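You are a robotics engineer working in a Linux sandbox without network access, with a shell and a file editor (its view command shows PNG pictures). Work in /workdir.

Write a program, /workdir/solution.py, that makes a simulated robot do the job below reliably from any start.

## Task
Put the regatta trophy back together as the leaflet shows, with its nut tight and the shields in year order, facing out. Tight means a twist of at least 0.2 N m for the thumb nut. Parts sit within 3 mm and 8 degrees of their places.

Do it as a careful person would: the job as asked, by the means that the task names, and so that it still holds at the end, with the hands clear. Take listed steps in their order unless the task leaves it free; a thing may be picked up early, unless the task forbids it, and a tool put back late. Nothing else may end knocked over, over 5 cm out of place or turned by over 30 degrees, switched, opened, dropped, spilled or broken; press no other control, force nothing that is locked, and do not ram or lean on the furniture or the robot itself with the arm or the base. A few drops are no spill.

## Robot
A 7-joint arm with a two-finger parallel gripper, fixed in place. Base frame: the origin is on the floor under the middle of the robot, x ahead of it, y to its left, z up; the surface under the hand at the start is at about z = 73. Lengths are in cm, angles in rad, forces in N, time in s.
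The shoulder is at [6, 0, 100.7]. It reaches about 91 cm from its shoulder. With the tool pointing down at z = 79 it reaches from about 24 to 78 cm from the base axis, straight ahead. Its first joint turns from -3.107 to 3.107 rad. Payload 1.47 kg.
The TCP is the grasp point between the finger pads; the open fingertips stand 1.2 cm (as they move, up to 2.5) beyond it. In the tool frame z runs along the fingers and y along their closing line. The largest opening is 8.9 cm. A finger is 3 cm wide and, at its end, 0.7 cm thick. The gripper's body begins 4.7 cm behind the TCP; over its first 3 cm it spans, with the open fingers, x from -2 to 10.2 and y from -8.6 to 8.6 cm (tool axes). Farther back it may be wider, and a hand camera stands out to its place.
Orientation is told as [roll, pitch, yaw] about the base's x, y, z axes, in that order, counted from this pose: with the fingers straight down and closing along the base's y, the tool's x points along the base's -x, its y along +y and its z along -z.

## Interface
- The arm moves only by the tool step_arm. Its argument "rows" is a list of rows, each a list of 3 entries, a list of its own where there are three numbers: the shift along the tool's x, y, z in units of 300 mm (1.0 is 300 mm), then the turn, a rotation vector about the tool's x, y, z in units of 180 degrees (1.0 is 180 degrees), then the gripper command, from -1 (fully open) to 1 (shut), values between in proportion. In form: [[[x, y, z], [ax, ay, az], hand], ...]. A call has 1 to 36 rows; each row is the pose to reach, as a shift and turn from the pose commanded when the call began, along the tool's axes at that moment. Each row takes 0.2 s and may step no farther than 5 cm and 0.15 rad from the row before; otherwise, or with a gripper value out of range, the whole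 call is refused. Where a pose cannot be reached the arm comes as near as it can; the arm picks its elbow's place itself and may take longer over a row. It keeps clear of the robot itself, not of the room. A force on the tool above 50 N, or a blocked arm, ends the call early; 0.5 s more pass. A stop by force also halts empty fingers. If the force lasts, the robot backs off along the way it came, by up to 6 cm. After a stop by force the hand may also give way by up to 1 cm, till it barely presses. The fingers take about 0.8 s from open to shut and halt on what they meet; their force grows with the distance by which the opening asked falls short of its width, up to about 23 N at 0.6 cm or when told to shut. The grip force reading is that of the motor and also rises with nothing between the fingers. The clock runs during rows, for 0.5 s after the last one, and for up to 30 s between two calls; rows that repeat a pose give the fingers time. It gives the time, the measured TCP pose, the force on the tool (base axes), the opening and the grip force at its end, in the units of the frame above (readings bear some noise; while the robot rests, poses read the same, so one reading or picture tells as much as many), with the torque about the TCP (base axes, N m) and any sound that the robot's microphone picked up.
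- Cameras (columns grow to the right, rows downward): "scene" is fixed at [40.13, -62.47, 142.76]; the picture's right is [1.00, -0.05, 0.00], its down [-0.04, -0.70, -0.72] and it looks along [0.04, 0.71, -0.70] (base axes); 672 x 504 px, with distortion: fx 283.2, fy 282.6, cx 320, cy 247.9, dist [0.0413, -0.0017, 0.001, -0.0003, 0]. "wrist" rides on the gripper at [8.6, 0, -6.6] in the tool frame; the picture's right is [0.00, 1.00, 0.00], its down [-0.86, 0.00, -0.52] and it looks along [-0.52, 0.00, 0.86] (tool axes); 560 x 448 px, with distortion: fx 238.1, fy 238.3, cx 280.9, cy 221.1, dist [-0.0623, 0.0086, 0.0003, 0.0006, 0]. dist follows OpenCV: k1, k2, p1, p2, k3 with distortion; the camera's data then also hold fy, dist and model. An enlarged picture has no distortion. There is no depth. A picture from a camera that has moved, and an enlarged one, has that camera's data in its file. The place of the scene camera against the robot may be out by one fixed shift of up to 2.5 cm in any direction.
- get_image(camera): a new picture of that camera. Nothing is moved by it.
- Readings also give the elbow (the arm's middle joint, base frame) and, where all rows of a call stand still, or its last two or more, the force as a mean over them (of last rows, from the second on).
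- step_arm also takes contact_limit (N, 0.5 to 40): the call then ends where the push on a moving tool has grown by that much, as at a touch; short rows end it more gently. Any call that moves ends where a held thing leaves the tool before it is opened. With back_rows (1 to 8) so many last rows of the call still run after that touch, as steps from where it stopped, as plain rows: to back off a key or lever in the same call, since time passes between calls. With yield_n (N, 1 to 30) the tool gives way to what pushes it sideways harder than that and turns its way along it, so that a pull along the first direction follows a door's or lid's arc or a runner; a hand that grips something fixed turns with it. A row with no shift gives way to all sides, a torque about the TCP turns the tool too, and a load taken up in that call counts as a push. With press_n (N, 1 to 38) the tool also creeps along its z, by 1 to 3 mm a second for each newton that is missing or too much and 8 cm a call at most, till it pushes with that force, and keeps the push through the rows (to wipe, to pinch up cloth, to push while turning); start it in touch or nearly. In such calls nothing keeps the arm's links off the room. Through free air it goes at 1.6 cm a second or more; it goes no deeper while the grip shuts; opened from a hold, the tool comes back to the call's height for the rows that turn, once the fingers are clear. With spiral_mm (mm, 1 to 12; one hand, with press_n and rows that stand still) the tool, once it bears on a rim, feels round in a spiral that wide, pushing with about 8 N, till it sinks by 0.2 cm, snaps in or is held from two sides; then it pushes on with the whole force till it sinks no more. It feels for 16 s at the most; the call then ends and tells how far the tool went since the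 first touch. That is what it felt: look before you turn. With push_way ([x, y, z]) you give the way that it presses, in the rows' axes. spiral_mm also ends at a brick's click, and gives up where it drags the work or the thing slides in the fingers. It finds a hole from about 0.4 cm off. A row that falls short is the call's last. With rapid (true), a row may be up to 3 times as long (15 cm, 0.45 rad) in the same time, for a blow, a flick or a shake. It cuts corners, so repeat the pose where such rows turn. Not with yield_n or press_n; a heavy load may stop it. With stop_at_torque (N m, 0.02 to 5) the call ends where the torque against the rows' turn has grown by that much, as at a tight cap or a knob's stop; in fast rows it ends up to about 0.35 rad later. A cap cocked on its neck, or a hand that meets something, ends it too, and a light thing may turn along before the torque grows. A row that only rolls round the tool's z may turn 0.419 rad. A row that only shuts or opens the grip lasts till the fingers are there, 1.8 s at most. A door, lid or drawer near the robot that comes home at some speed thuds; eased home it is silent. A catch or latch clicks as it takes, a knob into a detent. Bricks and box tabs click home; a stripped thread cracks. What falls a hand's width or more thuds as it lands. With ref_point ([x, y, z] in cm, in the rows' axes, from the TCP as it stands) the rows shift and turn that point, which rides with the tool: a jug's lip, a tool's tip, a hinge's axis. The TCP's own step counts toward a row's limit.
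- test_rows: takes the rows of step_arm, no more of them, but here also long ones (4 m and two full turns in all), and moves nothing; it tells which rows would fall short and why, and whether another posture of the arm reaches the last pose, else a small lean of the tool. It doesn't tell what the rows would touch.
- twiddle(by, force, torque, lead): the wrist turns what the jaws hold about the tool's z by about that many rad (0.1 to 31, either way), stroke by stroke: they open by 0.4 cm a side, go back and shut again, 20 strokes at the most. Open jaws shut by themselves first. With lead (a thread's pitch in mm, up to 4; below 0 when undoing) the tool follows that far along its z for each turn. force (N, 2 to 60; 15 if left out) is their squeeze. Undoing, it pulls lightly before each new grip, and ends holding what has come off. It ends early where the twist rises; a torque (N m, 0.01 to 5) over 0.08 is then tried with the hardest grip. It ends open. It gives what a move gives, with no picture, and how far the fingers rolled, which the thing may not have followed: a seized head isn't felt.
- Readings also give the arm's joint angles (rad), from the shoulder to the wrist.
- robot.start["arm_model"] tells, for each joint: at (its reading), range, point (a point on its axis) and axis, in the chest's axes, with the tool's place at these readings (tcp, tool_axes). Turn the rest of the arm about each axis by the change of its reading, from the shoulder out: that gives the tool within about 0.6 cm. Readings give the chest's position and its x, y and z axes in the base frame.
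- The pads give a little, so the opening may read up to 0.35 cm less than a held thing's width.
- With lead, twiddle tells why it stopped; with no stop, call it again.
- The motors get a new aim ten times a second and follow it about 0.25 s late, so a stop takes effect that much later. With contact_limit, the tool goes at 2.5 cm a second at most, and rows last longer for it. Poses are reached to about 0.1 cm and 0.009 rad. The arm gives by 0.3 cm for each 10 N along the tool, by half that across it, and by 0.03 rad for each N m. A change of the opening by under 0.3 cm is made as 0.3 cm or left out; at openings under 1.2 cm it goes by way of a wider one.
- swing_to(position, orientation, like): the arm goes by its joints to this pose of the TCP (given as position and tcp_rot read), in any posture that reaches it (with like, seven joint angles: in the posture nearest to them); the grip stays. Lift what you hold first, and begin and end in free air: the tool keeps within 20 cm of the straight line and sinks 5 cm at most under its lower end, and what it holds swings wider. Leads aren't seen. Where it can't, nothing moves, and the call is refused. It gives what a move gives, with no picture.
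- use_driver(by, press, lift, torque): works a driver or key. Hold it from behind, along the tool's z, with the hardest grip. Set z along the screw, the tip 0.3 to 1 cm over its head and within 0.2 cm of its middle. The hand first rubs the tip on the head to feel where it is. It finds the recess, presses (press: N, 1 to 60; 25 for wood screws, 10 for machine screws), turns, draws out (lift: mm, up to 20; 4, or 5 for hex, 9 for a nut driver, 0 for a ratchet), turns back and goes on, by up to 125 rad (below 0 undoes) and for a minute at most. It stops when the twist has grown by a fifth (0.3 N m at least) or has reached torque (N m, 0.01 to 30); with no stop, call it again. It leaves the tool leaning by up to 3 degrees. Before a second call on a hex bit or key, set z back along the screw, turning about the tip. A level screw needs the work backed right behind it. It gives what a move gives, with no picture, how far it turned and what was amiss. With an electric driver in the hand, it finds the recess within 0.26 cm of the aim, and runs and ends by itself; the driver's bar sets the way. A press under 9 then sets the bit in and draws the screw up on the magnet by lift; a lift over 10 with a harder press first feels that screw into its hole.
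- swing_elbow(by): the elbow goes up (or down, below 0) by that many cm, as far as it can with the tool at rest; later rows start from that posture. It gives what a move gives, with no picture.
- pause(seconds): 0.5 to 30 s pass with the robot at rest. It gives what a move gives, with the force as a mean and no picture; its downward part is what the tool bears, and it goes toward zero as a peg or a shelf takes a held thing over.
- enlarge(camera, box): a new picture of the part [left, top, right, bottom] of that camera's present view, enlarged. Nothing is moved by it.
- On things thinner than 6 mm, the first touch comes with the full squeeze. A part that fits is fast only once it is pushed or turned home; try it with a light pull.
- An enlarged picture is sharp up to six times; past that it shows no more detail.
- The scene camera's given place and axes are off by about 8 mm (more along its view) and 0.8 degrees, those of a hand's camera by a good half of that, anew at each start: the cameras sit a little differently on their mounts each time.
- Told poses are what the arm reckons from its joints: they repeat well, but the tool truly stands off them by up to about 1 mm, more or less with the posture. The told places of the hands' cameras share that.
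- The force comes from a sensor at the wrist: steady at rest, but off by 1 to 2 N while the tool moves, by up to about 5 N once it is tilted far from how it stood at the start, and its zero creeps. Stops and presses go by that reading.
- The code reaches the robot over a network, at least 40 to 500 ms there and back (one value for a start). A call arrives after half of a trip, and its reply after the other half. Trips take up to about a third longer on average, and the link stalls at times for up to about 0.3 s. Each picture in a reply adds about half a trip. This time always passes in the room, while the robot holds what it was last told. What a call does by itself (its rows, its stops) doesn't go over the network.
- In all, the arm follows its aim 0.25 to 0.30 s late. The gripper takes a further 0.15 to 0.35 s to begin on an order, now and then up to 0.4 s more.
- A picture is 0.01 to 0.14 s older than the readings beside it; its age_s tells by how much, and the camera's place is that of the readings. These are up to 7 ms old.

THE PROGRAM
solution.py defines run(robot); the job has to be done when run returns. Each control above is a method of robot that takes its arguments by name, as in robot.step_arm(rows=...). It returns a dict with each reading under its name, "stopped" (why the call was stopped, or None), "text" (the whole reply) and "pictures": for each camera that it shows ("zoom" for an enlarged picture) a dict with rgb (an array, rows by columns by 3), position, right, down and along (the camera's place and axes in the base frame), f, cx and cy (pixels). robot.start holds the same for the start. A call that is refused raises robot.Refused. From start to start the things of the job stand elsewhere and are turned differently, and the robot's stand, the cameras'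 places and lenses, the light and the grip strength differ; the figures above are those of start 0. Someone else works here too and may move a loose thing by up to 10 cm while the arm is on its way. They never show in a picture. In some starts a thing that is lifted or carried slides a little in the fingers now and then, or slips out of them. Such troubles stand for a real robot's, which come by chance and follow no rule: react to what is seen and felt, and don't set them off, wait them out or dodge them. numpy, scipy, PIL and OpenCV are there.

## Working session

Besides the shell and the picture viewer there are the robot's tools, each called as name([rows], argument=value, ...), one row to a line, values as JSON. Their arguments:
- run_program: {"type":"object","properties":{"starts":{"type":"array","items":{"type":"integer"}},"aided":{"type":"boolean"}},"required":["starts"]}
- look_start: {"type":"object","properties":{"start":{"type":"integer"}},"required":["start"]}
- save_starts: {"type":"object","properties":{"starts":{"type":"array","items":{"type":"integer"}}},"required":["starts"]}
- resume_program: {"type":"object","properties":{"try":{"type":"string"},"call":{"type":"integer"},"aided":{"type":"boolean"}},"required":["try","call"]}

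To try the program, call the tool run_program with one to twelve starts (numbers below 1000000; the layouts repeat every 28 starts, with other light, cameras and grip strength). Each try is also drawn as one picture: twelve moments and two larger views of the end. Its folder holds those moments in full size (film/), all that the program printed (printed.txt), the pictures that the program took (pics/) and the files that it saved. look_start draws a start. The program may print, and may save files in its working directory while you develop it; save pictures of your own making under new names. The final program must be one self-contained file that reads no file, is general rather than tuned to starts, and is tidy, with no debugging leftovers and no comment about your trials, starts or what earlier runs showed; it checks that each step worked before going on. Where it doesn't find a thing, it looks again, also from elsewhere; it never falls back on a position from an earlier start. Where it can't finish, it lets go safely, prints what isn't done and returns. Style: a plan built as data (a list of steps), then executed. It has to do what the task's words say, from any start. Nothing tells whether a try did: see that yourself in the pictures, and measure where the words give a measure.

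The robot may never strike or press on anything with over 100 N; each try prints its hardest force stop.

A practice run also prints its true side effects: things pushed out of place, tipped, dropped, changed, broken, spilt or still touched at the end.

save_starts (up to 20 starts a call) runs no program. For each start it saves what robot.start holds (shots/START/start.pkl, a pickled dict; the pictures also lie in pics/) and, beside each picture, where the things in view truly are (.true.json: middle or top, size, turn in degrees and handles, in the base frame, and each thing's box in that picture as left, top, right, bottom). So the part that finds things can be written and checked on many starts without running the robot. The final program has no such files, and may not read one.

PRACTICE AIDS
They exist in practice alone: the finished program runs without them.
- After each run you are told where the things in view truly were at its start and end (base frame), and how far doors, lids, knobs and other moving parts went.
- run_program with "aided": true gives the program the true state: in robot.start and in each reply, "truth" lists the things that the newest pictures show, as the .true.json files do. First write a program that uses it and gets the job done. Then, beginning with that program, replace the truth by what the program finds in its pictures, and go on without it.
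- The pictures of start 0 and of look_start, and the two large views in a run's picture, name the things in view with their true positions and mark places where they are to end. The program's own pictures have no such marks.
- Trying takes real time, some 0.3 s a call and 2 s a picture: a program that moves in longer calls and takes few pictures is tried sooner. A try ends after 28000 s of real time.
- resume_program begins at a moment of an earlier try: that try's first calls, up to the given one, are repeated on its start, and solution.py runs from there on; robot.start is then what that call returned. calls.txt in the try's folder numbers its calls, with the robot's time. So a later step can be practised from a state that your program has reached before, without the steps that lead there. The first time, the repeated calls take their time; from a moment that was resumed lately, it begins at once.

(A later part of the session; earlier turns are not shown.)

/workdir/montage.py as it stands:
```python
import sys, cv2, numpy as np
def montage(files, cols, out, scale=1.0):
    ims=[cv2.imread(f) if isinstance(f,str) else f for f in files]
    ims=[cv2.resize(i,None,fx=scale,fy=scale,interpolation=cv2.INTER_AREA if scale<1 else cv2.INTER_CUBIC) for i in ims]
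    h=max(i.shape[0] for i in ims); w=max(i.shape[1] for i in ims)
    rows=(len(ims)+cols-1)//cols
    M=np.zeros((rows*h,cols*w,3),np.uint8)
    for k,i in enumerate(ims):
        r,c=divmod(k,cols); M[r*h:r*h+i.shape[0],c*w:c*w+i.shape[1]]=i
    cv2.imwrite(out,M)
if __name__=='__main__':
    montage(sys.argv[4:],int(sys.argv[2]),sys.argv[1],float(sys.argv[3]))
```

```bash
cd /workdir && cat src/g_sight* 
```

```text
# ---------------------------------------------------------------- seeing

# Slacks: how far a pose is likely to be off, along and about its three axes.
STILL = (0.1, 0.1, 0.04, 0.002, 0.002, 0.006)  # a thing on the table that has not stirred
STANDING = (0.6, 0.6, 0.04, 0.002, 0.002, 0.06)  # one that may have
FALLEN = (0.6, 0.6, 0.2, 0.06, 0.06, 0.1)  # a part that has come down by itself
SEATED = (0.06, 0.06, 0.03, 0.04, 0.03, 0.03)  # a part in its seat
LET_GO = (0.1, 0.1, 0.3, 0.06, 0.05, 0.04)  # a part that has just been let go in its seat
WOBBLE = (0.04, 0.04, 0.04, 0.001, 0.001, 0.001)  # a told camera pose
MOUNTING = (0.8, 0.8, 0.8, 0.01, 0.01, 0.01)  # the camera on its bracket
ROUGH = (1.2, 0.9, 0.6, 0.4, 0.3, 0.2)  # how far edges are sought, round by round
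COARSE = (0.6, 0.4, 0.25, 0.15, 0.08, 0.05, 0.05)
FINE = (0.15, 0.08, 0.05, 0.05)
SEEN, SURE = 0.52, 0.65  # the least support for a thing that is expected, and for one that is not
SWEEPS = (55, 1), (42, -1), (62, -1), (48, 1)  # the radius of a sweep, and the side that the camera is on
ALL_ROUND = upright(30, 10, TABLE), (65, 90)  # the middle and the span of all that the arm reaches
WORKTOP = upright(-5, -15), (60, 36)  # the same for the table, in the leaflet's frame


def about(slack, T):
    """A slack that is given along the room's axes, along those of a pose."""
    return np.sqrt(np.square(np.reshape(slack, (2, 3))) @ np.square(T[:3, :3])).ravel()


class Eye:
    """The camera on the hand."""

    def __init__(self, arm):
        self.arm, self.mount = arm, Frame()
        self.lens = View(arm.robot.start["pictures"]["wrist"], self.mount)
        self.on_tool = inverse(arm.hand.pose) @ self.lens.local

    def look(self, points=None, margin=0.0):
        """A new picture; enlarged to these points and a margin round them, if they are given."""
        arm = self.arm
        if points is None:
            picture = arm.robot.get_image(camera="wrist")["pictures"]["wrist"]
        else:
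            around = (points[:, None] + margin * np.vstack([np.eye(3), -np.eye(3)])).reshape(-1, 3)
            pixels = self.lens.project(around, arm.hand.pose @ self.on_tool @ self.mount.local)
            low, high = np.clip([pixels.min(0), pixels.max(0)], 0, self.lens.size)
            half = self.lens.size * max(((high - low) / self.lens.size).max(), 0.2) / 2
            middle = np.clip((low + high) / 2, half, self.lens.size - half)
            corners = [int(value) for value in np.r_[middle - half, middle + half]]
            picture = arm.robot.enlarge(camera="wrist", box=corners)["pictures"]["zoom"]
        return View(picture, self.mount, [(fingers(arm.width), arm.hand.pose)], arm.things)

    def go(self, T):
        """Takes the hand to a pose in free air, if the arm can get there."""
        arm = self.arm
        stance = arm.posture(T, 0.0, arm.width)
        if not stance or arm.clearance(T, arm.width, arm.cargo(), stance.angles) < 2.5:
            return False
        try:
            arm.travel(stance)
        except Missing:
            raise
        except Trouble:
            return False
        return True

    def visit(self, point, distance, yaw, leans):
        """Takes the camera to where it sees the point from this distance, clear of the fingers."""
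        for lean in leans:
            T = tool_pose((0, 0, 0), yaw, lean)
            T[:3, 3] = point - apply(T @ self.on_tool, distance * unit(np.array([0.0, -0.25, 1.0])))
            if self.go(T):
                return True
        return False

    def look_round(self, point, distance, points, margin, count=2):
        """Pictures of these points from above, with the camera on different sides."""
        views, heading = [], self.arm.linkage.bearing(point)
        for turn, lean in ((1.57, 0.1), (-1.57, 0.1), (0.6, 0.3), (-0.6, 0.3), (2.6, -0.2), (-2.6, -0.2)):
            if len(views) < count and any(self.visit(point, distance + extra, heading + turn, (lean, 0.45, -0.35))
                                          for extra in (0, 8)):
                views.append(self.look(points, margin))
        return views

    def sweep(self, radius, side):
        """Pictures of all that lies before the robot, from high up."""
        arm, views = self.arm, []
        arm.rise(max(TABLE + 37 - arm.hand.pose[2, 3], 0))
        bearings = np.radians(np.arange(-50, 101, 25))
        if arm.linkage.bearing(arm.hand.pose[:3, 3]) > bearings.mean():
            bearings = bearings[::-1]
        for bearing in bearings:
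            x, y = arm.linkage.shoulder[:2] + radius * np.array([np.cos(bearing), np.sin(bearing)])
            if self.go(tool_pose((x, y, TABLE + 40), bearing + side * 1.57, 0.3)):
                views.append(self.look())
        return views


class Scout:
    """Finds the things and keeps track of them."""

    def __init__(self, arm):
        self.arm, self.eye = arm, Eye(arm)
        self.things = {name: Thing(name, kind) for name, kind in LOOSE.items()}
        self.shields = [Thing(name, SHIELD, slot, self.things["strip"]) for name, slot in zip(ENAMELS, STRIP_SLOTS)]
        rig = [Thing(name, kind, slot, self.things["block"]) for name, (kind, slot) in RIG.items()]
        self.things.update({thing.name: thing for thing in self.shields + rig})
        self.furniture = Thing("furniture", FURNITURE)
        self.calibrated = False

    def group(self, thing):
        """This thing and what stands on it."""
        return [other for other in self.things.values() if thing in other.chain]

    def enter(self, thing, known=True):
        """Enters a thing, with what stands on it, among those that the arm minds; or strikes it out."""
        group = self.group(thing)
        self.arm.things[:] = [other for other in self.arm.things if other not in group] + (group if known else [])

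    def refit(self, views, thing, reaches=COARSE, slack=None):
        """Fits a thing, and all that stands together with it, to the pictures."""
        root = thing.chain[-1]
        group, tries = self.group(root), []
        start = [other.local for other in group]
        loose = STANDING if root.standing and root.home[2, 3] < TABLE + 0.1 else FALLEN
        for freedom, rounds, favour in ((STILL, FINE, 0.03), (loose, reaches, 0.0)):
            for other, local in zip(group, start):
                other.local = local
            slacks = dict.fromkeys(group, SEATED) | {root: about(freedom, root.home)} | (slack or {})
            fit([(view, other) for view in views for other in group], slacks, rounds)
            tries.append((support(views, group) + support(views, [thing]) + 2 * favour,
                          [other.local for other in group]))
        for other, local in zip(group, max(tries, key=lambda attempt: attempt[0])[1]):
            other.local = local
        root.home = slid(root.home, root.local)

    def confirm(self, views, thing, reaches=COARSE, slack=None):
        """Refits a thing that has to be where it is believed to be, as has all that carries it."""
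        root = thing.chain[-1]
        before = {other: (other.home, other.local) for other in self.group(root)}
        self.refit(views, thing, reaches, slack)
        for other in dict.fromkeys([root, thing]):
            if support(views, self.group(other)) < SEEN:
                for member, (home, local) in before.items():
                    member.home, member.local = home, local
                raise Missing(other)

    def merit(self, views, thing):
        """How well the pictures bear a thing out, by its edges and colour, and how well it could be there."""
        merit = support(views, self.group(thing))
        if thing.hue:
            hues = [hue for hue in (view.hue(thing, thing.kind.patch) for view in views) if hue is not None]
            stray = min((np.linalg.norm(hue - thing.hue) for hue in hues), default=0.0)
            merit -= 0.5 * np.clip(stray - 0.35, 0, 0.6)
        if thing.parent:
            return merit + 0.05 - 0.5 * max(gap_between(thing.home, thing.local)[0] - 0.6, 0)
        points = apply(raised(thing.pose, 0.3), thing.shape.points[::4])
        gap = min((other.shape.distance(apply(inverse(other.pose), points), 1.0)
                   for other in self.arm.things if thing not in other.chain), default=1.0)
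        return merit - 0.4 * (gap < -0.25)

    def places(self, views, thing, ground, span, rests, floor=None):
        """Where a thing may be lying within a level area, by a quick look."""
        found = []
        for rest in rests:
            thing.put(rest)
            spins = not (thing.kind.round and abs(rest[2, 2]) > 0.9)
            found += [(T @ rest, None) for T in scan(views, self.group(thing), ground, span, spins,
                                                     3 if floor else 8, floor)]
        return found

    def rank(self, views, thing, places):
        """Fits a thing at each of these places.  Gives the merits and the fitted places, the best first."""
        mount, group, ranking = self.eye.mount, self.group(thing), []
        mounting = mount.local
        self.enter(thing)
        for local, parent in places:
            thing.put(local, parent)
            near = [view for view in views if view.shows(thing.corners, thing).mean() > 0.1]
            slack = {thing: LET_GO if parent else about((1.0, 1.0, 0.04, 0.002, 0.002, 0.1), local)}
            if not self.calibrated:
                mount.local, slack[mount] = mounting, MOUNTING
            fit([(view, other) for view in near for other in group], slack, ROUGH[2 * self.calibrated:])
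            fitted = thing.local if parent else slid(local, thing.local)
            ranking.append((self.merit(near, thing), fitted, parent, mount.local))
        ranking.sort(key=lambda entry: -entry[0])
        mount.local = ranking[0][3]
        return [entry[:3] for entry in ranking]

    def single_out(self, thing, ranking, least=SURE):
        """Looks closely at the likeliest places for a thing.  Tells whether it is at one of them."""
        for merit, *place in ranking[:3]:
            if merit < least - 0.2:
                break
            thing.put(*place)
            views = self.eye.look_round(thing.middle, 23 + thing.shape.radius, thing.corners, 4.0)
            rivals = [other for _, *other in ranking
                      if gap_between(Frame(*other).pose, thing.pose)[0] < thing.shape.radius + 2]
            thing.put(*self.rank(views, thing, rivals)[0][1:])
            self.refit(views, thing, slack={thing: LET_GO} if thing.parent else None)
            if self.merit(views, thing) > least:
                if thing.kind is SHIELD and not thing.standing:
                    self.read_shields(views, [thing])
                return True
        return False

    def find(self, views, thing, ground, span):
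        """Puts a thing at its likeliest place on the table.  Tells whether it is there."""
        ranking = self.rank(views, thing, self.places(views, thing, ground, span, [np.eye(4)]))
        best, T, _ = ranking[0]
        rival = max((merit for merit, other, _ in ranking if max(gap_between(T, other)) > 1), default=0.0)
        thing.put(T)
        if self.calibrated:
            found = best > max(0.7, rival + 0.2) or self.single_out(thing, ranking, SURE - 0.05)
        else:
            found = best > SEEN
        self.enter(thing, found)
        return found

    def searches(self, point):
        """Sets of pictures with the ground that they cover: round a point first, then of everything."""
        area = upright(*point[:2], TABLE)
        yield self.eye.look_round(area[:3, 3], 40, apply(area, circle(19, 0)), 1.0), area, (22, 22)
        for radius, side in SWEEPS[:3]:
            yield self.eye.sweep(radius, side), self.things["leaflet"].pose @ WORKTOP[0], WORKTOP[1]

    def seek(self, thing, hints=()):
        """Looks for a thing that is not where it was; hints are seats that it may have dropped into."""
        was, point = (thing.local, thing.parent), thing.middle
        tall = not thing.kind.grips
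        self.enter(thing, tall)
        for count, (views, ground, span) in enumerate(self.searches(point)):
            places = self.places(views, thing, ground, span, thing.kind.rests)
            for floor in () if tall else map(self.things.get, ("plinth", "strip", "block")):
                *half, top = floor.shape.corners[0].max(0)
                places += self.places(views, thing, raised(floor.pose, top), half, thing.kind.rests, floor)
            if self.single_out(thing, self.rank(views, thing, places + list(hints)), SURE - 0.03 * count):
                return
            thing.put(*was)
            self.enter(thing, tall)
        raise Defeat(f"the {thing.name} is nowhere to be seen")

    def calibrate(self):
        """Finds how the camera sits on its bracket, from pictures of the plinth from all sides."""
        plinth, mount, views = self.things["plinth"], self.eye.mount, []
        heading = self.arm.linkage.bearing(plinth.middle)
        for turn, lean in ((0.9, 0), (1.6, 0.5), (2.4, -0.1), (3.14, 0.6), (3.9, -0.1), (4.7, 0.5), (5.4, 0)):
            if self.eye.visit(apply(plinth.pose, (0, 0, 4)), 27, heading + turn, (lean, 0.2)):
                view, tries = self.eye.look(plinth.corners, 1.5), []
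                for x, y, _ in [(0, 0, 0), *circle(1.3, 0, 8)]:
                    view.local = pose((x, y, 0)) @ view.home
                    fit([(view, plinth)], {view: (1, 1, 1, 0.02, 0.02, 0.02)}, ROUGH + (0.1,))
                    tries.append((view.support(plinth), view.local))
                best, view.local = max(tries, key=lambda attempt: attempt[0])
                if best > SEEN:
                    views.append(view)
                slack = {mount: MOUNTING, plinth: (3, 3, 0.03, 0.001, 0.001, 0.1)} | dict.fromkeys(views, WOBBLE)
                fit([(view, plinth) for view in views], slack, (0.1, 0.1, 0.05))
        if len(views) < 4 or max(gap_between(view.home, view.local)[0] for view in views) > 0.25:
            raise Trouble("the pictures of the plinth do not agree")
        plinth.put(slid(plinth.home, plinth.local))
        self.calibrated = True

    def read_shields(self, views, shields):
        """Tells these shields apart by their enamels, and turns each so that its year is on its -y side."""
        faces = [[face for face in (view.face(shield) for view in views) if face] for shield in shields]
        if not all(faces):
            raise Trouble("a shield's face does not show")
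        hues = np.array([np.mean([hue for hue, _ in seen], axis=0) for seen in faces])
        enamels = np.array([shield.hue for shield in shields])
        places = [(shield.home @ (np.eye(4) if sum(front for _, front in seen) > 0 else HALF_TURN), shield.parent)
                  for shield, seen in zip(shields, faces)]
        for i, j in zip(*linear_sum_assignment(np.square(hues[:, None] - enamels).sum(2))):
            shields[j].put(*places[i])

    def read_strip(self):
        """Reads the shields on their strip from both sides."""
        strip, views = self.things["strip"], []
        for side in (1, -1):
            if any(self.eye.visit(apply(strip.pose, (0, 0, 3.5)), distance, yaw_of(strip.pose) + side * 1.57,
                                  (-0.2, 0, 0.2)) for distance in (26, 33)):
                views.append(self.eye.look(strip.corners, 1.0))
                self.confirm(views[-1:], strip)
        self.read_shields(views, self.shields)
        return True

    def survey(self, radius, side):
        """Looks for the things that are not yet known, in one sweep.  Tells whether all are known now."""
        arm, things = self.arm, self.things
        views = self.eye.sweep(radius, side)
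        if not self.calibrated:
            arm.things.clear()
            for name in ("plinth", "leaflet", "block"):
                if not self.find(views, things[name], *ALL_ROUND):
                    raise Trouble(f"the {name} is not in sight")
            self.furniture.put(np.eye(4), things["leaflet"])
            arm.bounds[1:] = [self.furniture]
            self.calibrate()
            for name in ("leaflet", "block"):
                self.refit(views, things[name], ROUGH)
        ground, span = things["leaflet"].pose @ WORKTOP[0], WORKTOP[1]
        return all([things[name] in arm.things or self.find(views, things[name], ground, span) for name in LOOSE])
```

```bash
cd /workdir && cat src/h_job* 
```

```text
# ---------------------------------------------------------------- the job

Step = namedtuple("Step", "action part base seat stroke")  # the stroke is the way from first touch to the seat

PLAN = [
    Step("slot", "blue shield", "plinth", upright(0.0, -4.5, 3.4), 1.2),  # 2017
    Step("slot", "white shield", "plinth", upright(-4.2, -4.5, 3.4), 1.2),  # 2016
    Step("slot", "red shield", "plinth", upright(-8.4, -4.5, 3.4), 1.2),  # 2015
    Step("slot", "yellow shield", "plinth", upright(4.2, -4.5, 3.4), 1.2),  # 2018
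    Step("slot", "green shield", "plinth", upright(8.4, -4.5, 3.4), 1.2),  # 2019
    Step("thread", "round tier", "plinth", upright(0, 0.7, 3.4), 11.1),
    Step("thread", "bell foot", "plinth", upright(0, 0.7, 5.2), 9.3),
    Step("thread", "column", "plinth", upright(0, 0.7, 6.8), 7.7),
    Step("thread", "sea disc", "plinth", upright(0, 0.7, 9.4), 5.1),
    Step("thread", "hull", "plinth", upright(0, 0.7, 10.6), 3.9),
    Step("screw", "thumb nut", "plinth", upright(0, 0.7, 13.2), 1.3),
    Step("slot", "rudder", "hull", upright(7.6, 0, 2.6), 4.0),
    Step("slot", "mainsail", "hull", upright(-2.9, 0, 2.6), 2.2),
    Step("slot", "jib", "hull", upright(-6.0, 0, 2.6), 2.2),
]

# Where a part can be put: a seat on a base, or with no base a pose on the table.  The part is let
# go `short` above it, with the hand leaning by no more than `lean`.
Spot = namedtuple("Spot", "base seat stroke short lean", defaults=(0.0, 0.0, np.inf))

HELD = (0.08, 0.04, 0.08, 0.01, 0.015, 0.015)  # slack of a part in the fingers
SLID = (0.2, 0.04, 0.2, 0.01, 0.06, 0.015)  # and of one that has slid in them
GAPS = (0.2, -0.05)  # the gap that the hand keeps from other things, and the one that it may make do with
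TWIST, PITCH = 0.3, 1.0  # the nut's torque in N m, and its thread's lead in mm
ATTEMPTS = 10


def level(T):
    """A tool pose, rolled about the TCP till the fingers close along a level line, if they nearly do."""
    line = T[:3, 1]
    out = pose(turn=np.cross(line, unit(line * (1, 1, 0))) * (abs(line[2]) < 0.37)) @ T
    out[:3, 3] = T[:3, 3]
    return out


def spins(part):
    """The turns about its own z that leave a part the same."""
    return [upright(yaw=k * np.pi / 8) for k in range(16 if part.kind.round else 1)]


class Job:
    """Carries out the steps of the plan."""

    def __init__(self, robot):
        self.arm = Arm(robot)
        self.scout = Scout(self.arm)
        self.eye, self.things = self.scout.eye, self.scout.things
        self.hold = Frame()  # how far the held part is from where its grip would have it
        self.lost, self.hints = [], {}
        self.misses, self.tight = 0, False

    # ------------------------------------------------------------ choosing

    def free_ground(self, part):
        """The two places on the table that are best for putting a part down."""
        grid = apply(self.things["leaflet"].pose,
                     [(x, y, 0) for x in range(-36, 31, 3) for y in range(-40, -15, 3)])
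        taken = np.vstack([apply(thing.pose, thing.shape.points[::5])
                           for thing in self.arm.things if thing is not part])
        room = np.linalg.norm(grid[:, None, :2] - taken[:, :2], axis=2).min(1) - part.shape.radius
        merit = np.minimum(room, 8) - 0.2 * np.abs([self.arm.linkage.radius(point) - 50 for point in grid])
        first = grid[merit.argmax()]
        return first, grid[np.argmax(merit - 50 * (np.linalg.norm(grid - first, axis=1) < 10))]

    def spots(self, step):
        """Lists of spots for a part: first its seat, then others from which it can be taken anew."""
        part, base = self.things[step.part], self.things[step.base]

        def in_slot(holder, seat):
            return [Spot(holder, seat, step.stroke, short) for short in np.arange(0, step.stroke - 0.55, 0.3)]

        def on_table(rests):
            return [Spot(None, upright(*point[:2], TABLE, yaw) @ pose(-apply(rest, part.shape.middle) * (1, 1, 0))
                         @ rest) for point in self.free_ground(part) for rest in rests
                    for yaw in np.arange(1 if part.kind.round and abs(rest[2, 2]) > 0.9 else 12) * np.pi / 6]

        def free(spot):
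            T = Frame(spot.seat, spot.base).pose
            return max(gap_between(T, part.pose)) > 1 and all(
                distance_between(other.shape, other.pose, part.shape, T, 1.0) > 0.15
                for other in self.arm.things if other not in (part, spot.base))

        if step.action == "slot":
            holder, slots = (self.things["strip"], STRIP_SLOTS) if part.kind is SHIELD \
                else (self.things["block"], [RIG[part.name][1]])
            yield in_slot(base, step.seat)
            yield [spot for slot in slots for seat in (slot, slot @ HALF_TURN)
                   for spot in filter(free, in_slot(holder, seat))]
            yield list(filter(free, on_table(part.kind.rests)))
        else:
            yield [Spot(base, step.seat, step.stroke, lean=0.06 if step.action == "screw" else np.inf)]
            yield list(filter(free, on_table(part.kind.rests[:1])))
            yield list(filter(free, on_table(part.kind.rests[1:2])))

    def best_spot(self, part, spots, tool, width, least):
        """The cheapest way to put a part down with the tool at this pose in its frame."""
        options = [(3 * spot.short, raised(Frame(spot.seat @ spin, spot.base).pose, spot.short) @ tool,
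                    spot._replace(seat=spot.seat @ spin)) for spot in spots for spin in spins(part)]
        options = [option for option in options if awkwardness(option[1]) < option[2].lean]
        return self.arm.cheapest(options, opening(width), (part, inverse(tool)), least)

    def best_pick(self, part, grip, least):
        """The cheapest way to take a part with this grip."""
        options = [(grip.cost, level(part.pose @ spin @ grip.tool), spin @ grip.tool) for spin in spins(part)]
        return self.arm.cheapest(options, opening(grip.width), (part, inverse(grip.tool)), least)

    def choose_grip(self, step):
        """The grip that best serves both to take a part and to put it down, and the stance for taking it."""
        part = self.things[step.part]
        picks = {}
        for spots in self.spots(step):
            for least in GAPS:
                if least not in picks:
                    picks[least] = [(*self.best_pick(part, grip, least), grip) for grip in part.kind.grips]
                lowest, choice = np.inf, None
                for cost, stance, tool, grip in sorted(picks[least], key=lambda pick: pick[0]):
                    if cost < lowest:
                        cost += self.best_spot(part, spots, grip.tool, grip.width, least)[0]
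                    if cost < lowest:
                        lowest, choice = cost, (grip._replace(tool=tool), stance)
                if choice:
                    return choice
        raise Trouble(f"no grip on the {part.name} serves")

    def choose_spot(self, step, skip):
        """The best spot for the held part, but for the first `skip` lists of them, and the stance there."""
        part, hold = self.arm.cargo()
        for spots in list(self.spots(step))[skip:]:
            for least in GAPS:
                _, stance, spot = self.best_spot(part, spots, inverse(hold), self.arm.width, least)
                if stance:
                    return spot, stance
        raise Trouble(f"the {part.name} can be put nowhere")

    # ------------------------------------------------------------ taking

    def surround(self, part, grip, stance):
        """Brings the open fingers round a part, with a look at it before and after."""
        arm, scout, eye = self.arm, self.scout, self.eye
        arm.set_jaws(opening(grip.width))
        arm.travel(stance)
        scout.confirm([eye.look(), eye.look(part.corners, 2.5)], part)
        tool = level(part.pose @ grip.tool)
        arm.reach(raised(tool, stance.rise))
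        thin = not (part.standing or part.kind.round)  # taken with the fingertips just off the ground
        stopped = arm.move(raised(tool, -0.7 * thin), 0.2 if thin else 0.5, contact_limit=4 if thin else 6)
        if arm.hand.pose[2, 3] > tool[2, 3] + 0.5:
            scout.confirm([eye.look()], part)
            arm.refused.append(stance.angles)
            raise Trouble(f"the fingers did not get round the {part.name}: {stopped}")
        if stopped:
            arm.rise(0.1 + fingertips(grip.width) - fingertips(arm.width))
        scout.confirm([eye.look(part.corners, 2.5)], part, COARSE[1:])
        if np.linalg.norm((arm.hand.pose - part.pose @ grip.tool)[:2, 3]) > 0.5:
            raise Trouble(f"the {part.name} has shifted")

    def fetch(self, step):
        """Takes a part and lifts it clear."""
        arm, part = self.arm, self.things[step.part]
        grip, stance = self.choose_grip(step)
        self.hints[part] = [(part.home, part.parent)] if part.parent else []
        self.surround(part, grip, stance)
        arm.load_width = grip.width
        arm.set_jaws(0.0)
        if not max(grip.width / 2, grip.width - 0.7) < arm.reading["width"] < grip.width + 0.4:
            raise Missing(part, "is not between the fingers")
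        D = inverse(arm.hand.pose) @ part.pose @ grip.tool
        self.hold.put(pose((D[0, 3], 0, D[2, 3]), (0, turn_of(D)[1], 0)), arm.hand)
        part.put(inverse(grip.tool), self.hold)
        arm.load, arm.load_width, self.misses = part, arm.reading["width"], 0
        arm.reach(raised(arm.hand.pose, stance.rise), 1.0)
        self.refit_load(self.eye.look(part.corners, 1.0))

    def refit_load(self, view):
        """Finds how the part sits in the fingers; it may have slid down or turned in them."""
        part, hold, hand = self.arm.load, self.hold, self.arm.hand
        home = hold.home
        fit([(view, part)], {hold: HELD}, (0.2,) + FINE)
        best = view.support(part) + 0.03, home, hold.local
        if best[0] < 0.78:
            for slide in (0.0, 0.3, 0.6, 0.9):
                for turn in (0, -0.1, 0.1, -0.2, 0.2):
                    hold.put(pose(-slide * hand.pose[2, :3] * (1, 0, 1), (0, turn, 0)) @ home, hand)
                    fit([(view, part)], {hold: SLID}, (0.3, 0.2) + FINE)
                    if view.support(part) > max(best[0], SEEN):
                        best = view.support(part), hold.local, hold.local
        _, hold.home, hold.local = best

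    # ------------------------------------------------------------ putting

    def tool_over(self, spot, height, shift=(0, 0)):
        """The tool's pose with the held part this high over a spot."""
        goal = Frame(spot.seat @ upright(*shift), spot.base).pose
        return raised(goal, height) @ inverse(self.arm.cargo()[1])

    def offset(self, spot):
        """Where the held part is, from a spot on a base."""
        return (inverse(spot.base.pose @ spot.seat) @ self.arm.load.pose)[:3, 3]

    def line_up(self, spot, stance):
        """Brings the held part just over the mouth of a seat, by sight of both."""
        arm, scout, part, base = self.arm, self.scout, self.arm.load, spot.base.chain[-1]
        view = self.eye.look(np.vstack([base.corners, part.corners]), 1.0)
        scout.confirm([view], base)
        self.refit_load(view)
        arm.reach(self.tool_over(spot, spot.short + stance.rise))
        arm.reach(self.tool_over(spot, spot.stroke + 0.8), 0.5, contact_limit=6)
        view = self.eye.look(part.corners, 3.5)
        scout.confirm([view], base, (0.25,) + FINE)
        self.refit_load(view)
        if arm.clearance(self.tool_over(spot, spot.short), opening(arm.width), skip=part, most=1.0) < GAPS[1] - 0.15:
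            raise Trouble(f"the {part.name} has slid too far for this stance")
        arm.reach(self.tool_over(spot, spot.stroke + 0.3), 0.25, contact_limit=6)

    def insert(self, spot):
        """Lowers the held part into its seat, feeling round for the way where it sticks."""
        arm, shift = self.arm, (0, 0)
        stopped = arm.move(self.tool_over(spot, spot.stroke - 0.5), 0.12, contact_limit=7)
        for _ in range(3):
            if not stopped:
                arm.move(self.tool_over(spot, spot.short, shift), 0.25, contact_limit=7)
            if self.offset(spot)[2] < spot.short + 0.4:
                return
            arm.call("step_arm", rows=[[[0, 0, 0], [0, 0, 0], 1.0]] * 3, press_n=6, spiral_mm=3,
                     push_way=list(-arm.hand.pose[2, :3]))
            stopped, shift = None, self.offset(spot)[:2]
        if self.offset(spot)[2] > spot.short + 0.4:
            raise Trouble(f"the {arm.load.name} does not go in")

    def tighten(self, nut):
        """Turns the nut between the fingers down its thread till it is tight."""
        arm = self.arm
        arm.load, arm.jaws, arm.load_width = None, 1.0, nut.kind.grips[0].width
        for _ in range(6):
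            stopped = arm.call("twiddle", by=20, torque=TWIST, lead=PITCH)
            if stopped:
                break
        self.tight = "rose to the torque" in (stopped or "")

    def leave(self, part, spot, rise):
        """Lets go of a part, goes up, and looks whether it sits as it should."""
        arm, scout = self.arm, self.scout
        arm.load = None
        part.put(spot.seat, spot.base)
        arm.set_jaws(opening(arm.load_width))
        arm.reach(raised(arm.hand.pose, rise), 1.0)
        slack = {part: LET_GO} if spot.base else None
        scout.confirm([self.eye.look(part.corners, 2.5)], part, slack=slack)
        if spot.base and not self.sits(part, spot.seat):
            part.put(spot.seat, spot.base)
            scout.confirm(self.eye.look_round(part.middle, 24, part.corners, 3.0), part, slack=slack)
            if not self.sits(part, spot.seat):
                part.put(part.local, spot.base)

    def deliver(self, step, skip):
        """Puts the held part in its seat or, if it cannot go there as it is held, down for a new grip."""
        arm, part = self.arm, self.arm.load
        spot, stance = self.choose_spot(step, skip)
        self.hints[part] += [(raised(spot.seat, height), spot.base) for height in {0.0, spot.stroke / 2}]
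        arm.travel(stance)
        self.misses += 1
        if spot.base is None:
            self.refit_load(self.eye.look(part.corners, 1.0))
            arm.move(self.tool_over(spot, -0.3), 0.25, contact_limit=3)
        else:
            self.line_up(spot, stance)
            if step.action == "screw":
                arm.move(self.tool_over(spot, 0.0), 0.1, contact_limit=3)
                part.put(raised(spot.seat, self.offset(spot)[2]), spot.base)
                self.tighten(part)
            else:
                self.insert(spot)
        self.leave(part, spot, stance.rise)

    def retighten(self, step):
        """Takes hold of the nut where it sits on its stud, and turns it on."""
        part = self.things[step.part]
        grip = part.kind.grips[0]
        part.put(raised(step.seat, part.local[2, 3] - step.seat[2, 3]), part.parent)
        _, stance, tool = self.best_pick(part, grip, GAPS[1])
        if not stance:
            raise Trouble("the nut is out of reach")
        self.surround(part, grip._replace(tool=tool), stance)
        self.tighten(part)
        self.leave(part, Spot(part.parent, step.seat), stance.rise)

    # ------------------------------------------------------------ checking

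    @staticmethod
    def sits(part, seat):
        shift, turn = gap_between(seat, part.local)
        return shift < 0.28 and (np.arccos(min(part.local[2, 2], 1.0)) if part.kind.round else turn) < 0.13

    def done(self, step):
        part = self.things[step.part]
        return (part.parent is self.things[step.base] and part not in self.lost and self.sits(part, step.seat)
                and (self.tight or step.action != "screw"))

    def persist(self, task, attempts=ATTEMPTS):
        """Tries a task till it tells that it is done; after a mishap, backs off and finds what is missing."""
        shaken = False
        self.arm.refused.clear()
        for attempt in range(attempts):
            try:
                if shaken:
                    self.arm.retreat()
                shaken = False
                while self.lost:
                    self.scout.seek(self.lost[-1], self.hints.get(self.lost[-1], ()))
                    self.lost.pop()
                if task(attempt):
                    return
            except Trouble as trouble:
                print(f"{trouble}; trying again")
                shaken = True
                if isinstance(trouble, Missing) and trouble.thing not in self.lost:
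                    self.lost.append(trouble.thing)
        raise Defeat("too many attempts have failed")

    def advance(self, step):
        """Does what a step needs next.  Tells whether it is done."""
        part = self.things[step.part]
        if self.done(step):
            return True
        if step.action == "screw" and part.parent is self.things[step.base]:
            self.retighten(step)
        else:
            if not self.arm.load:
                self.fetch(step)
            self.deliver(step, int(self.misses >= 2))
        return self.done(step)

    def prepare(self):
        """Finds all things, and which shield is which."""
        self.persist(lambda attempt: self.scout.survey(*SWEEPS[attempt % len(SWEEPS)]), 6)
        self.persist(lambda _: self.scout.read_strip(), 4)

    def review(self):
        """Looks the whole trophy over, and puts back what has come out of its slot."""
        plinth, steps = self.things["plinth"], [step for step in PLAN if step.action == "slot"]
        if not all(self.advance(step) for step in steps):
            return False
        whole = np.vstack([thing.corners for thing in self.scout.group(plinth)])
        views = self.eye.look_round(apply(plinth.pose, (0, 0, 12)), 38, whole, 1.0)
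        self.scout.confirm(views, plinth)
        for part in (self.things[step.part] for step in steps):
            if support(views, [part]) < SEEN:
                self.scout.confirm(self.eye.look_round(part.middle, 28, part.corners, 3.0), part)
        return True

    def let_go(self):
        """Puts down what the hand holds, and takes the hand clear."""
        arm = self.arm
        steps = [step for step in PLAN if arm.load and step.part == arm.load.name]
        for task in ([arm.retreat] + [lambda: self.deliver(step, 1) for step in steps]
                     + [self.lower_load, arm.retreat, lambda: arm.rise(8)]):
            try:
                task()
            except Trouble as trouble:
                print(trouble)

    def lower_load(self):
        """Lowers a held part till it touches something, and opens the fingers."""
        arm, part = self.arm, self.arm.load
        if part:
            arm.move(raised(arm.hand.pose, TABLE - part.corners[:, 2].min()), 0.5, contact_limit=4)
            part.put(part.pose)
            arm.load = None


def run(robot):
    job = Job(robot)
    try:
        job.prepare()
        for step in PLAN:
            job.persist(lambda _: job.advance(step))
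        job.persist(lambda _: job.review(), 3)
    except Defeat as defeat:
        print(f"Stopping: {defeat}.")
        job.let_go()
    undone = [step.part for step in PLAN if not job.done(step)]
    print(f"Not done: {', '.join(undone)}." if undone else "The trophy is together.")
```

```bash
cd /workdir && cat build.sh ed.py dev_log.py lib.py
```

```text
#!/bin/bash
cd /workdir; cat src/[a-z]_*.py "$@" > solution.py; python -m py_compile solution.py && wc -l solution.py
def sub(f,a,b):
    s=open(f).read(); assert s.count(a)==1,(f,a,s.count(a)); open(f,'w').write(s.replace(a,b))


# ---- development hooks
import pickle, time, traceback
DEV = {"n": 0, "truth": {}, "calls": 0}
np.set_printoptions(precision=3, suppress=True, linewidth=170)
def draw(v, things, gamma=0.75):
    im = ((v.rgb[..., ::-1] / 255.) ** gamma * 255).astype(np.uint8).copy()
    for t in things:
        pts, w, px, n = v.outline(t)
        if not len(px): continue
        r = max(1.2, 0.05 / v.pixel_size(pts.mean(0)))
        off, cl = v.edges_near(px, n, r)
        for p, o, c in zip(px, off, cl):
            cv2.circle(im, (int(round(p[0] * 16)), int(round(p[1] * 16))), 10, (0, 255, 0) if abs(o) < r and c > 0.4 else (255, 0, 255), -1, cv2.LINE_AA, 4)
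    return im
def state():
    job = DEV["job"]
    return dict(call=DEV["calls"], mount=job.eye.mount.local, hand=job.arm.hand.pose, width=job.arm.width, hold=(job.hold.home, job.hold.local),
                known=[t.name for t in job.arm.things], angles=job.arm.angles, load_width=job.arm.load_width, tight=job.tight,
                things={t.name: (t.home, t.local, getattr(t.parent, "name", None if t.parent is None else "hold")) for t in job.things.values()})
def log(word, views, things, extra=""):
    DEV["n"] += 1
    name = f"{DEV['n']:03d}_{word}_{things[0].name.split()[0]}"
    t = things[0]; ims = []
    for v in views:
        im = draw(v, things); cv2.putText(im, name, (4, 14), 0, 0.5, (0, 255, 255), 1); ims.append(cv2.resize(im, (560, 448)))
    if ims: cv2.imwrite(name + ".jpg", np.hstack(ims[:3]))
    offs = [np.array(x["centre"]) - t.middle for v in views[-1:] for x in v.truth or [] if t.name.split()[-1] in x["name"] or t.name in x["name"]]
    if offs: extra += f" true-off {min(offs, key=np.linalg.norm).round(1)}"
    print(" ", name, "c", DEV["calls"], [round(support(views, [x]), 2) for x in things[:1] + things[:1][0].chain[1:][-1:] if isinstance(x, Thing)], extra)
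    pickle.dump(dict(state(), views=[(v.pic, v.told_hand, v.width, v.truth) for v in views]), open(name + ".pkl", "wb"))
def delta(f):
    D = inverse(f.home) @ f.local; return f"{D[:3,3].round(2)} {np.degrees(turn_of(D)).round(1)}"
class Spy:
    def __init__(s, r): s.r = r; s.start = r.start; s.Refused = r.Refused; s.take(r.start)
    def take(s, rep):
        cur = {}
        for t in rep.get("truth") or []: cur.setdefault(t["name"], []).append(t)
        for n, ts in cur.items():
            old = DEV["truth"].get(n); held = DEV.get("job") and DEV["job"].arm.load
            if old and n != "year shield" and np.linalg.norm(np.subtract(old[0]["centre"], ts[0]["centre"])) > 0.45 and not (held and (held.name.split()[-1] in n or held.name in n)):
                print("   MOVED", n, old[0]["centre"], ts[0]["centre"], old[0]["yaw"], ts[0]["yaw"], ts[0]["tilt"], "call", DEV["calls"])
        DEV["truth"].update(cur); DEV["last_truth"] = rep.get("truth")
        if rep.get("pictures"): DEV["pic"] = list(rep["pictures"].values())[0]
    def __getattr__(s, name):
        def call(**kw):
            try: rep = getattr(s.r, name)(**kw)
            except s.Refused as e: print("   REFUSED", name, str(e)[:150]); raise
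            finally: DEV["calls"] += 1
            s.take(rep)
            if rep["stopped"] or name == "twiddle" or "press_n" in kw or "heard" in rep["text"]:
                print("   ", name, "c", DEV["calls"], rep["position"], rep["ft_force"], "w", rep["width"], "spiral" * ("press_n" in kw), (rep["stopped"] or "")[:70], [l for l in rep["text"].split("\n") if l.startswith("heard")] or "")
            return rep
        return call
def wrap_method(cls, name, after=None, before=None):
    f = getattr(cls, name)
    def g(self, *a, **k):
        if before: before(self, *a, **k)
        try: out = f(self, *a, **k)
        except (Trouble, Defeat) as e:
            if after: after(self, e, *a, **k)
            raise
        if after: after(self, out, *a, **k)
        return out
    setattr(cls, name, g)
def on_look(eye, v, *a, **k):
    if isinstance(v, View): v.pic, v.told_hand, v.width, v.truth = DEV["pic"], eye.arm.hand.pose, eye.arm.width, DEV["last_truth"]
wrap_method(Eye, "look", on_look)
wrap_method(Scout, "confirm", lambda s, out, views, thing, *a, **k: log("MISS" if out else "conf", views, [thing] + [t for t in s.group(thing.chain[-1]) if t is not thing], delta(thing) if thing.parent else ""))
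wrap_method(Job, "refit_load", lambda j, out, view: log("held", [view], [j.arm.load], delta(j.hold) + f" w{j.arm.reading['width']}" + (f" home {j.hold.home[:3,3].round(2)} {np.degrees(turn_of(j.hold.home)).round(1)}" if gap_between(j.hold.home, np.eye(4))[0] > 0.25 or gap_between(j.hold.home, np.eye(4))[1] > 0.04 else "")))
def on_rank(s, out, views, thing, places):
    keep = thing.home, thing.local, thing.parent; thing.put(*out[0][1:])
    vs = sorted(views, key=lambda v: -v.outline(thing)[1].sum())
    log("rank", vs, s.group(thing), str([(round(m, 2), *Frame(T, p).pose[:3, 3].round(1).tolist(), round(T[2, 2], 1), p and p.name) for m, T, p in out[:3]]).replace("np.float64", ""))
    thing.home, thing.local, thing.parent = keep
wrap_method(Scout, "rank", on_rank)
wrap_method(Scout, "single_out", lambda s, out, thing, *a: print("  single_out", thing.name, out, thing.pose[:3, 3].round(1), thing.pose[2, :3].round(2)))
wrap_method(Scout, "calibrate", lambda s, out: print("  calibrated", out, delta(s.eye.mount), "c", DEV["calls"]))
def before_read(s, views, shields):
    for sh in shields: print("   face", sh.local[:3, 3].round(1), [f and (f[0] is not None and f[0].round(2).tolist(), round(float(f[1]), 3)) for f in (v.face(sh) for v in views)])
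wrap_method(Scout, "read_shields", before=before_read)
def lean(T): return round(float(np.degrees(np.arccos(min(1, -T[2, 2])))) * (1 if T[2, 0] > -0.01 else -1))
wrap_method(Job, "choose_grip", lambda j, out, step: isinstance(out, tuple) and print("  grip w", out[0].width, "lean", lean(out[1].tool), "cost", round(out[1].cost, 2), "rise", out[1].rise, out[1].angles.round(1)))
wrap_method(Job, "choose_spot", lambda j, out, step, skip: isinstance(out, tuple) and print("  spot", out[0].base and out[0].base.name, out[0].seat[:3, 3].round(1), round(out[0].seat[2, 2], 1), "short", out[0].short, "lean", lean(out[1].tool), "cost", round(out[1].cost, 2), "rise", out[1].rise, out[1].angles.round(1)))
wrap_method(Job, "insert", lambda j, out, spot: j.arm.load and print("   inserted", j.offset(spot).round(2), j.arm.reading["ft_force"]))
wrap_method(Job, "advance", before=lambda j, step: j.done(step) or print(step.part, "c", DEV["calls"], "t", j.arm.reading["clock"], "cpu", round(time.process_time())))
wrap_method(Job, "__init__", lambda j, out, robot: DEV.update(job=j))
clean_run = run
def front_view(job):
    plinth = job.things["plinth"]
    if plinth in job.arm.things and any(job.eye.visit(apply(plinth.pose, (0, -4.5, 5)), d, yaw_of(plinth.pose) + 1.57, (-0.2, -0.4, 0)) for d in (26, 32, 38)):
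        v = job.eye.look(np.vstack([s.corners for s in job.scout.shields]), 2.0); job.scout.confirm([v], plinth); before_read(job.scout, [v], job.scout.shields)
        cv2.imwrite("front.png", v.rgb[..., ::-1])
def run(robot):
    try:
        clean_run(Spy(robot))
        if "front" in DEVOPT: front_view(DEV["job"])
    except Exception: traceback.print_exc(file=__import__("sys").stdout)
    print("END c", DEV["calls"], "t", DEV["job"].arm.reading["clock"], "cpu", round(time.process_time())); print(" " * 3000)
DEVOPT = {"front"}
import glob, pickle, os, time, json, sys
for f in sorted(glob.glob('/workdir/src/[a-z]_*.py')):
    if 'h_job' in f and os.environ.get('NOJOB'): continue
    exec(compile(open(f).read(),f,'exec'))
from montage import montage
np.set_printoptions(precision=3,suppress=True,linewidth=170)
def load(f): return pickle.load(open(f,'rb'))
def draw(v,things,scale=1.0,gamma=0.75):
    im=((v.rgb[...,::-1]/255.)**gamma*255).astype(np.uint8)
    im=cv2.resize(im,None,fx=scale,fy=scale,interpolation=cv2.INTER_CUBIC)
    for t in things:
        pts,w,px,n=v.outline(t)
        if not len(px): continue
        r=max(1.2,0.05/v.pixel_size(pts.mean(0)))
        off,cl=v.edges_near(px,n,r)
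        for p,o,c in zip(px,off,cl):
            q=(p+0.5)*scale-0.5
            cv2.circle(im,(int(round(q[0]*16)),int(round(q[1]*16))),10,(0,255,0) if abs(o)<r and c>0.4 else (255,0,255),-1,cv2.LINE_AA,4)
    return im
class FakeRobot:
    class Refused(Exception): pass
    def __init__(s,start): s.start=load(f'/workdir/shots/{start%28}/start.pkl'); s.start.setdefault('stopped',None)
NAMES={'plinth':'trophy plinth','round tier':'round tier','bell foot':'bell foot','column':'column','sea disc':'sea disc','thumb nut':'thumb nut','hull':'boat hull'}
def truth_of(s):
    tr={}
    for f in glob.glob(f'/workdir/shots/{s%28}/pics/*.true.json'):
        cur={}
        for t in json.load(open(f))['things']: cur.setdefault(t['name'],[]).append(t)
        for n,v in cur.items():
            if len(v)>=len(tr.get(n,[])): tr[n]=v
    for f in glob.glob(f'/workdir/runs/015_start*/truth.pkl'):
        if int(f.split('_start')[1].split('/')[0])%28==s%28:
            for n,v in load(f).items(): tr.setdefault(n,v)
    T=lambda n:upright(*tr[n][0]['centre'][:2],TABLE,np.radians(tr[n][0]['yaw']))
    out={k:T(n) for k,n in NAMES.items() if n in tr}
    if 'hull' in out: out['hull']=out['hull']@upright(0.73)
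    out['block']=T('rudder')@upright(-0.14,3.05); ys=tr['year shield']
    out['strip']=T('shield strip') if 'shield strip' in tr else upright(*np.mean([y['centre'][:2] for y in ys],0),TABLE,np.radians(ys[0]['yaw']))
    if 'leaflet' in tr: out['leaflet']=T('leaflet')
    elif os.path.exists(f'/workdir/runs/014_start{s%28}/true.pkl'): out['leaflet']=load(f'/workdir/runs/014_start{s%28}/true.pkl')['leaflet']
    return out,tr
def sweeps(s,mount,things=(),key='pic'):
    ds=[load(f'/workdir/runs/015_start{s}/sweep{k}.pkl') for k in range(7)]
    return [View(d[key],mount,[(fingers(d['width']),d['hand'])],things) for d in ds]
SW=[122,123,135,113,120,127,131,114,124,139,125]
def restore(f):
    """job and views from a logged moment"""
    d=load(f); s=int(f.split('_start')[1].split('/')[0]); job=Job(FakeRobot(s)); job.eye.mount.put(d['mount']); job.arm.hand.put(d['hand']); job.arm.width=d['width']; job.arm.angles=d['angles']
    job.hold.put(d['hold'][0],job.arm.hand); job.hold.local=d['hold'][1]; job.arm.load_width=d['load_width']; job.scout.calibrated=True
    for n,(home,local,par) in d['things'].items():
        t=job.things[n]; t.put(home,None if par is None else job.hold if par=='hold' else job.things[par]); t.local=local
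        if par=='hold': job.arm.load=t
    job.arm.things[:]=[job.things[n] for n in d['known']]
    job.scout.furniture.put(np.eye(4),job.things['leaflet']); job.arm.bounds[1:]=[job.scout.furniture]
    views=[View(p,job.eye.mount,[(fingers(w),h)],job.arm.things) for p,h,w,_ in d['views']]
    for v,x in zip(views,d['views']): v.truth=x[3]
    return job,views
def moment(run,s,n): return restore(glob.glob(f'/workdir/runs/{run:03d}_start{s}/{n:03d}_*.pkl')[0])
```

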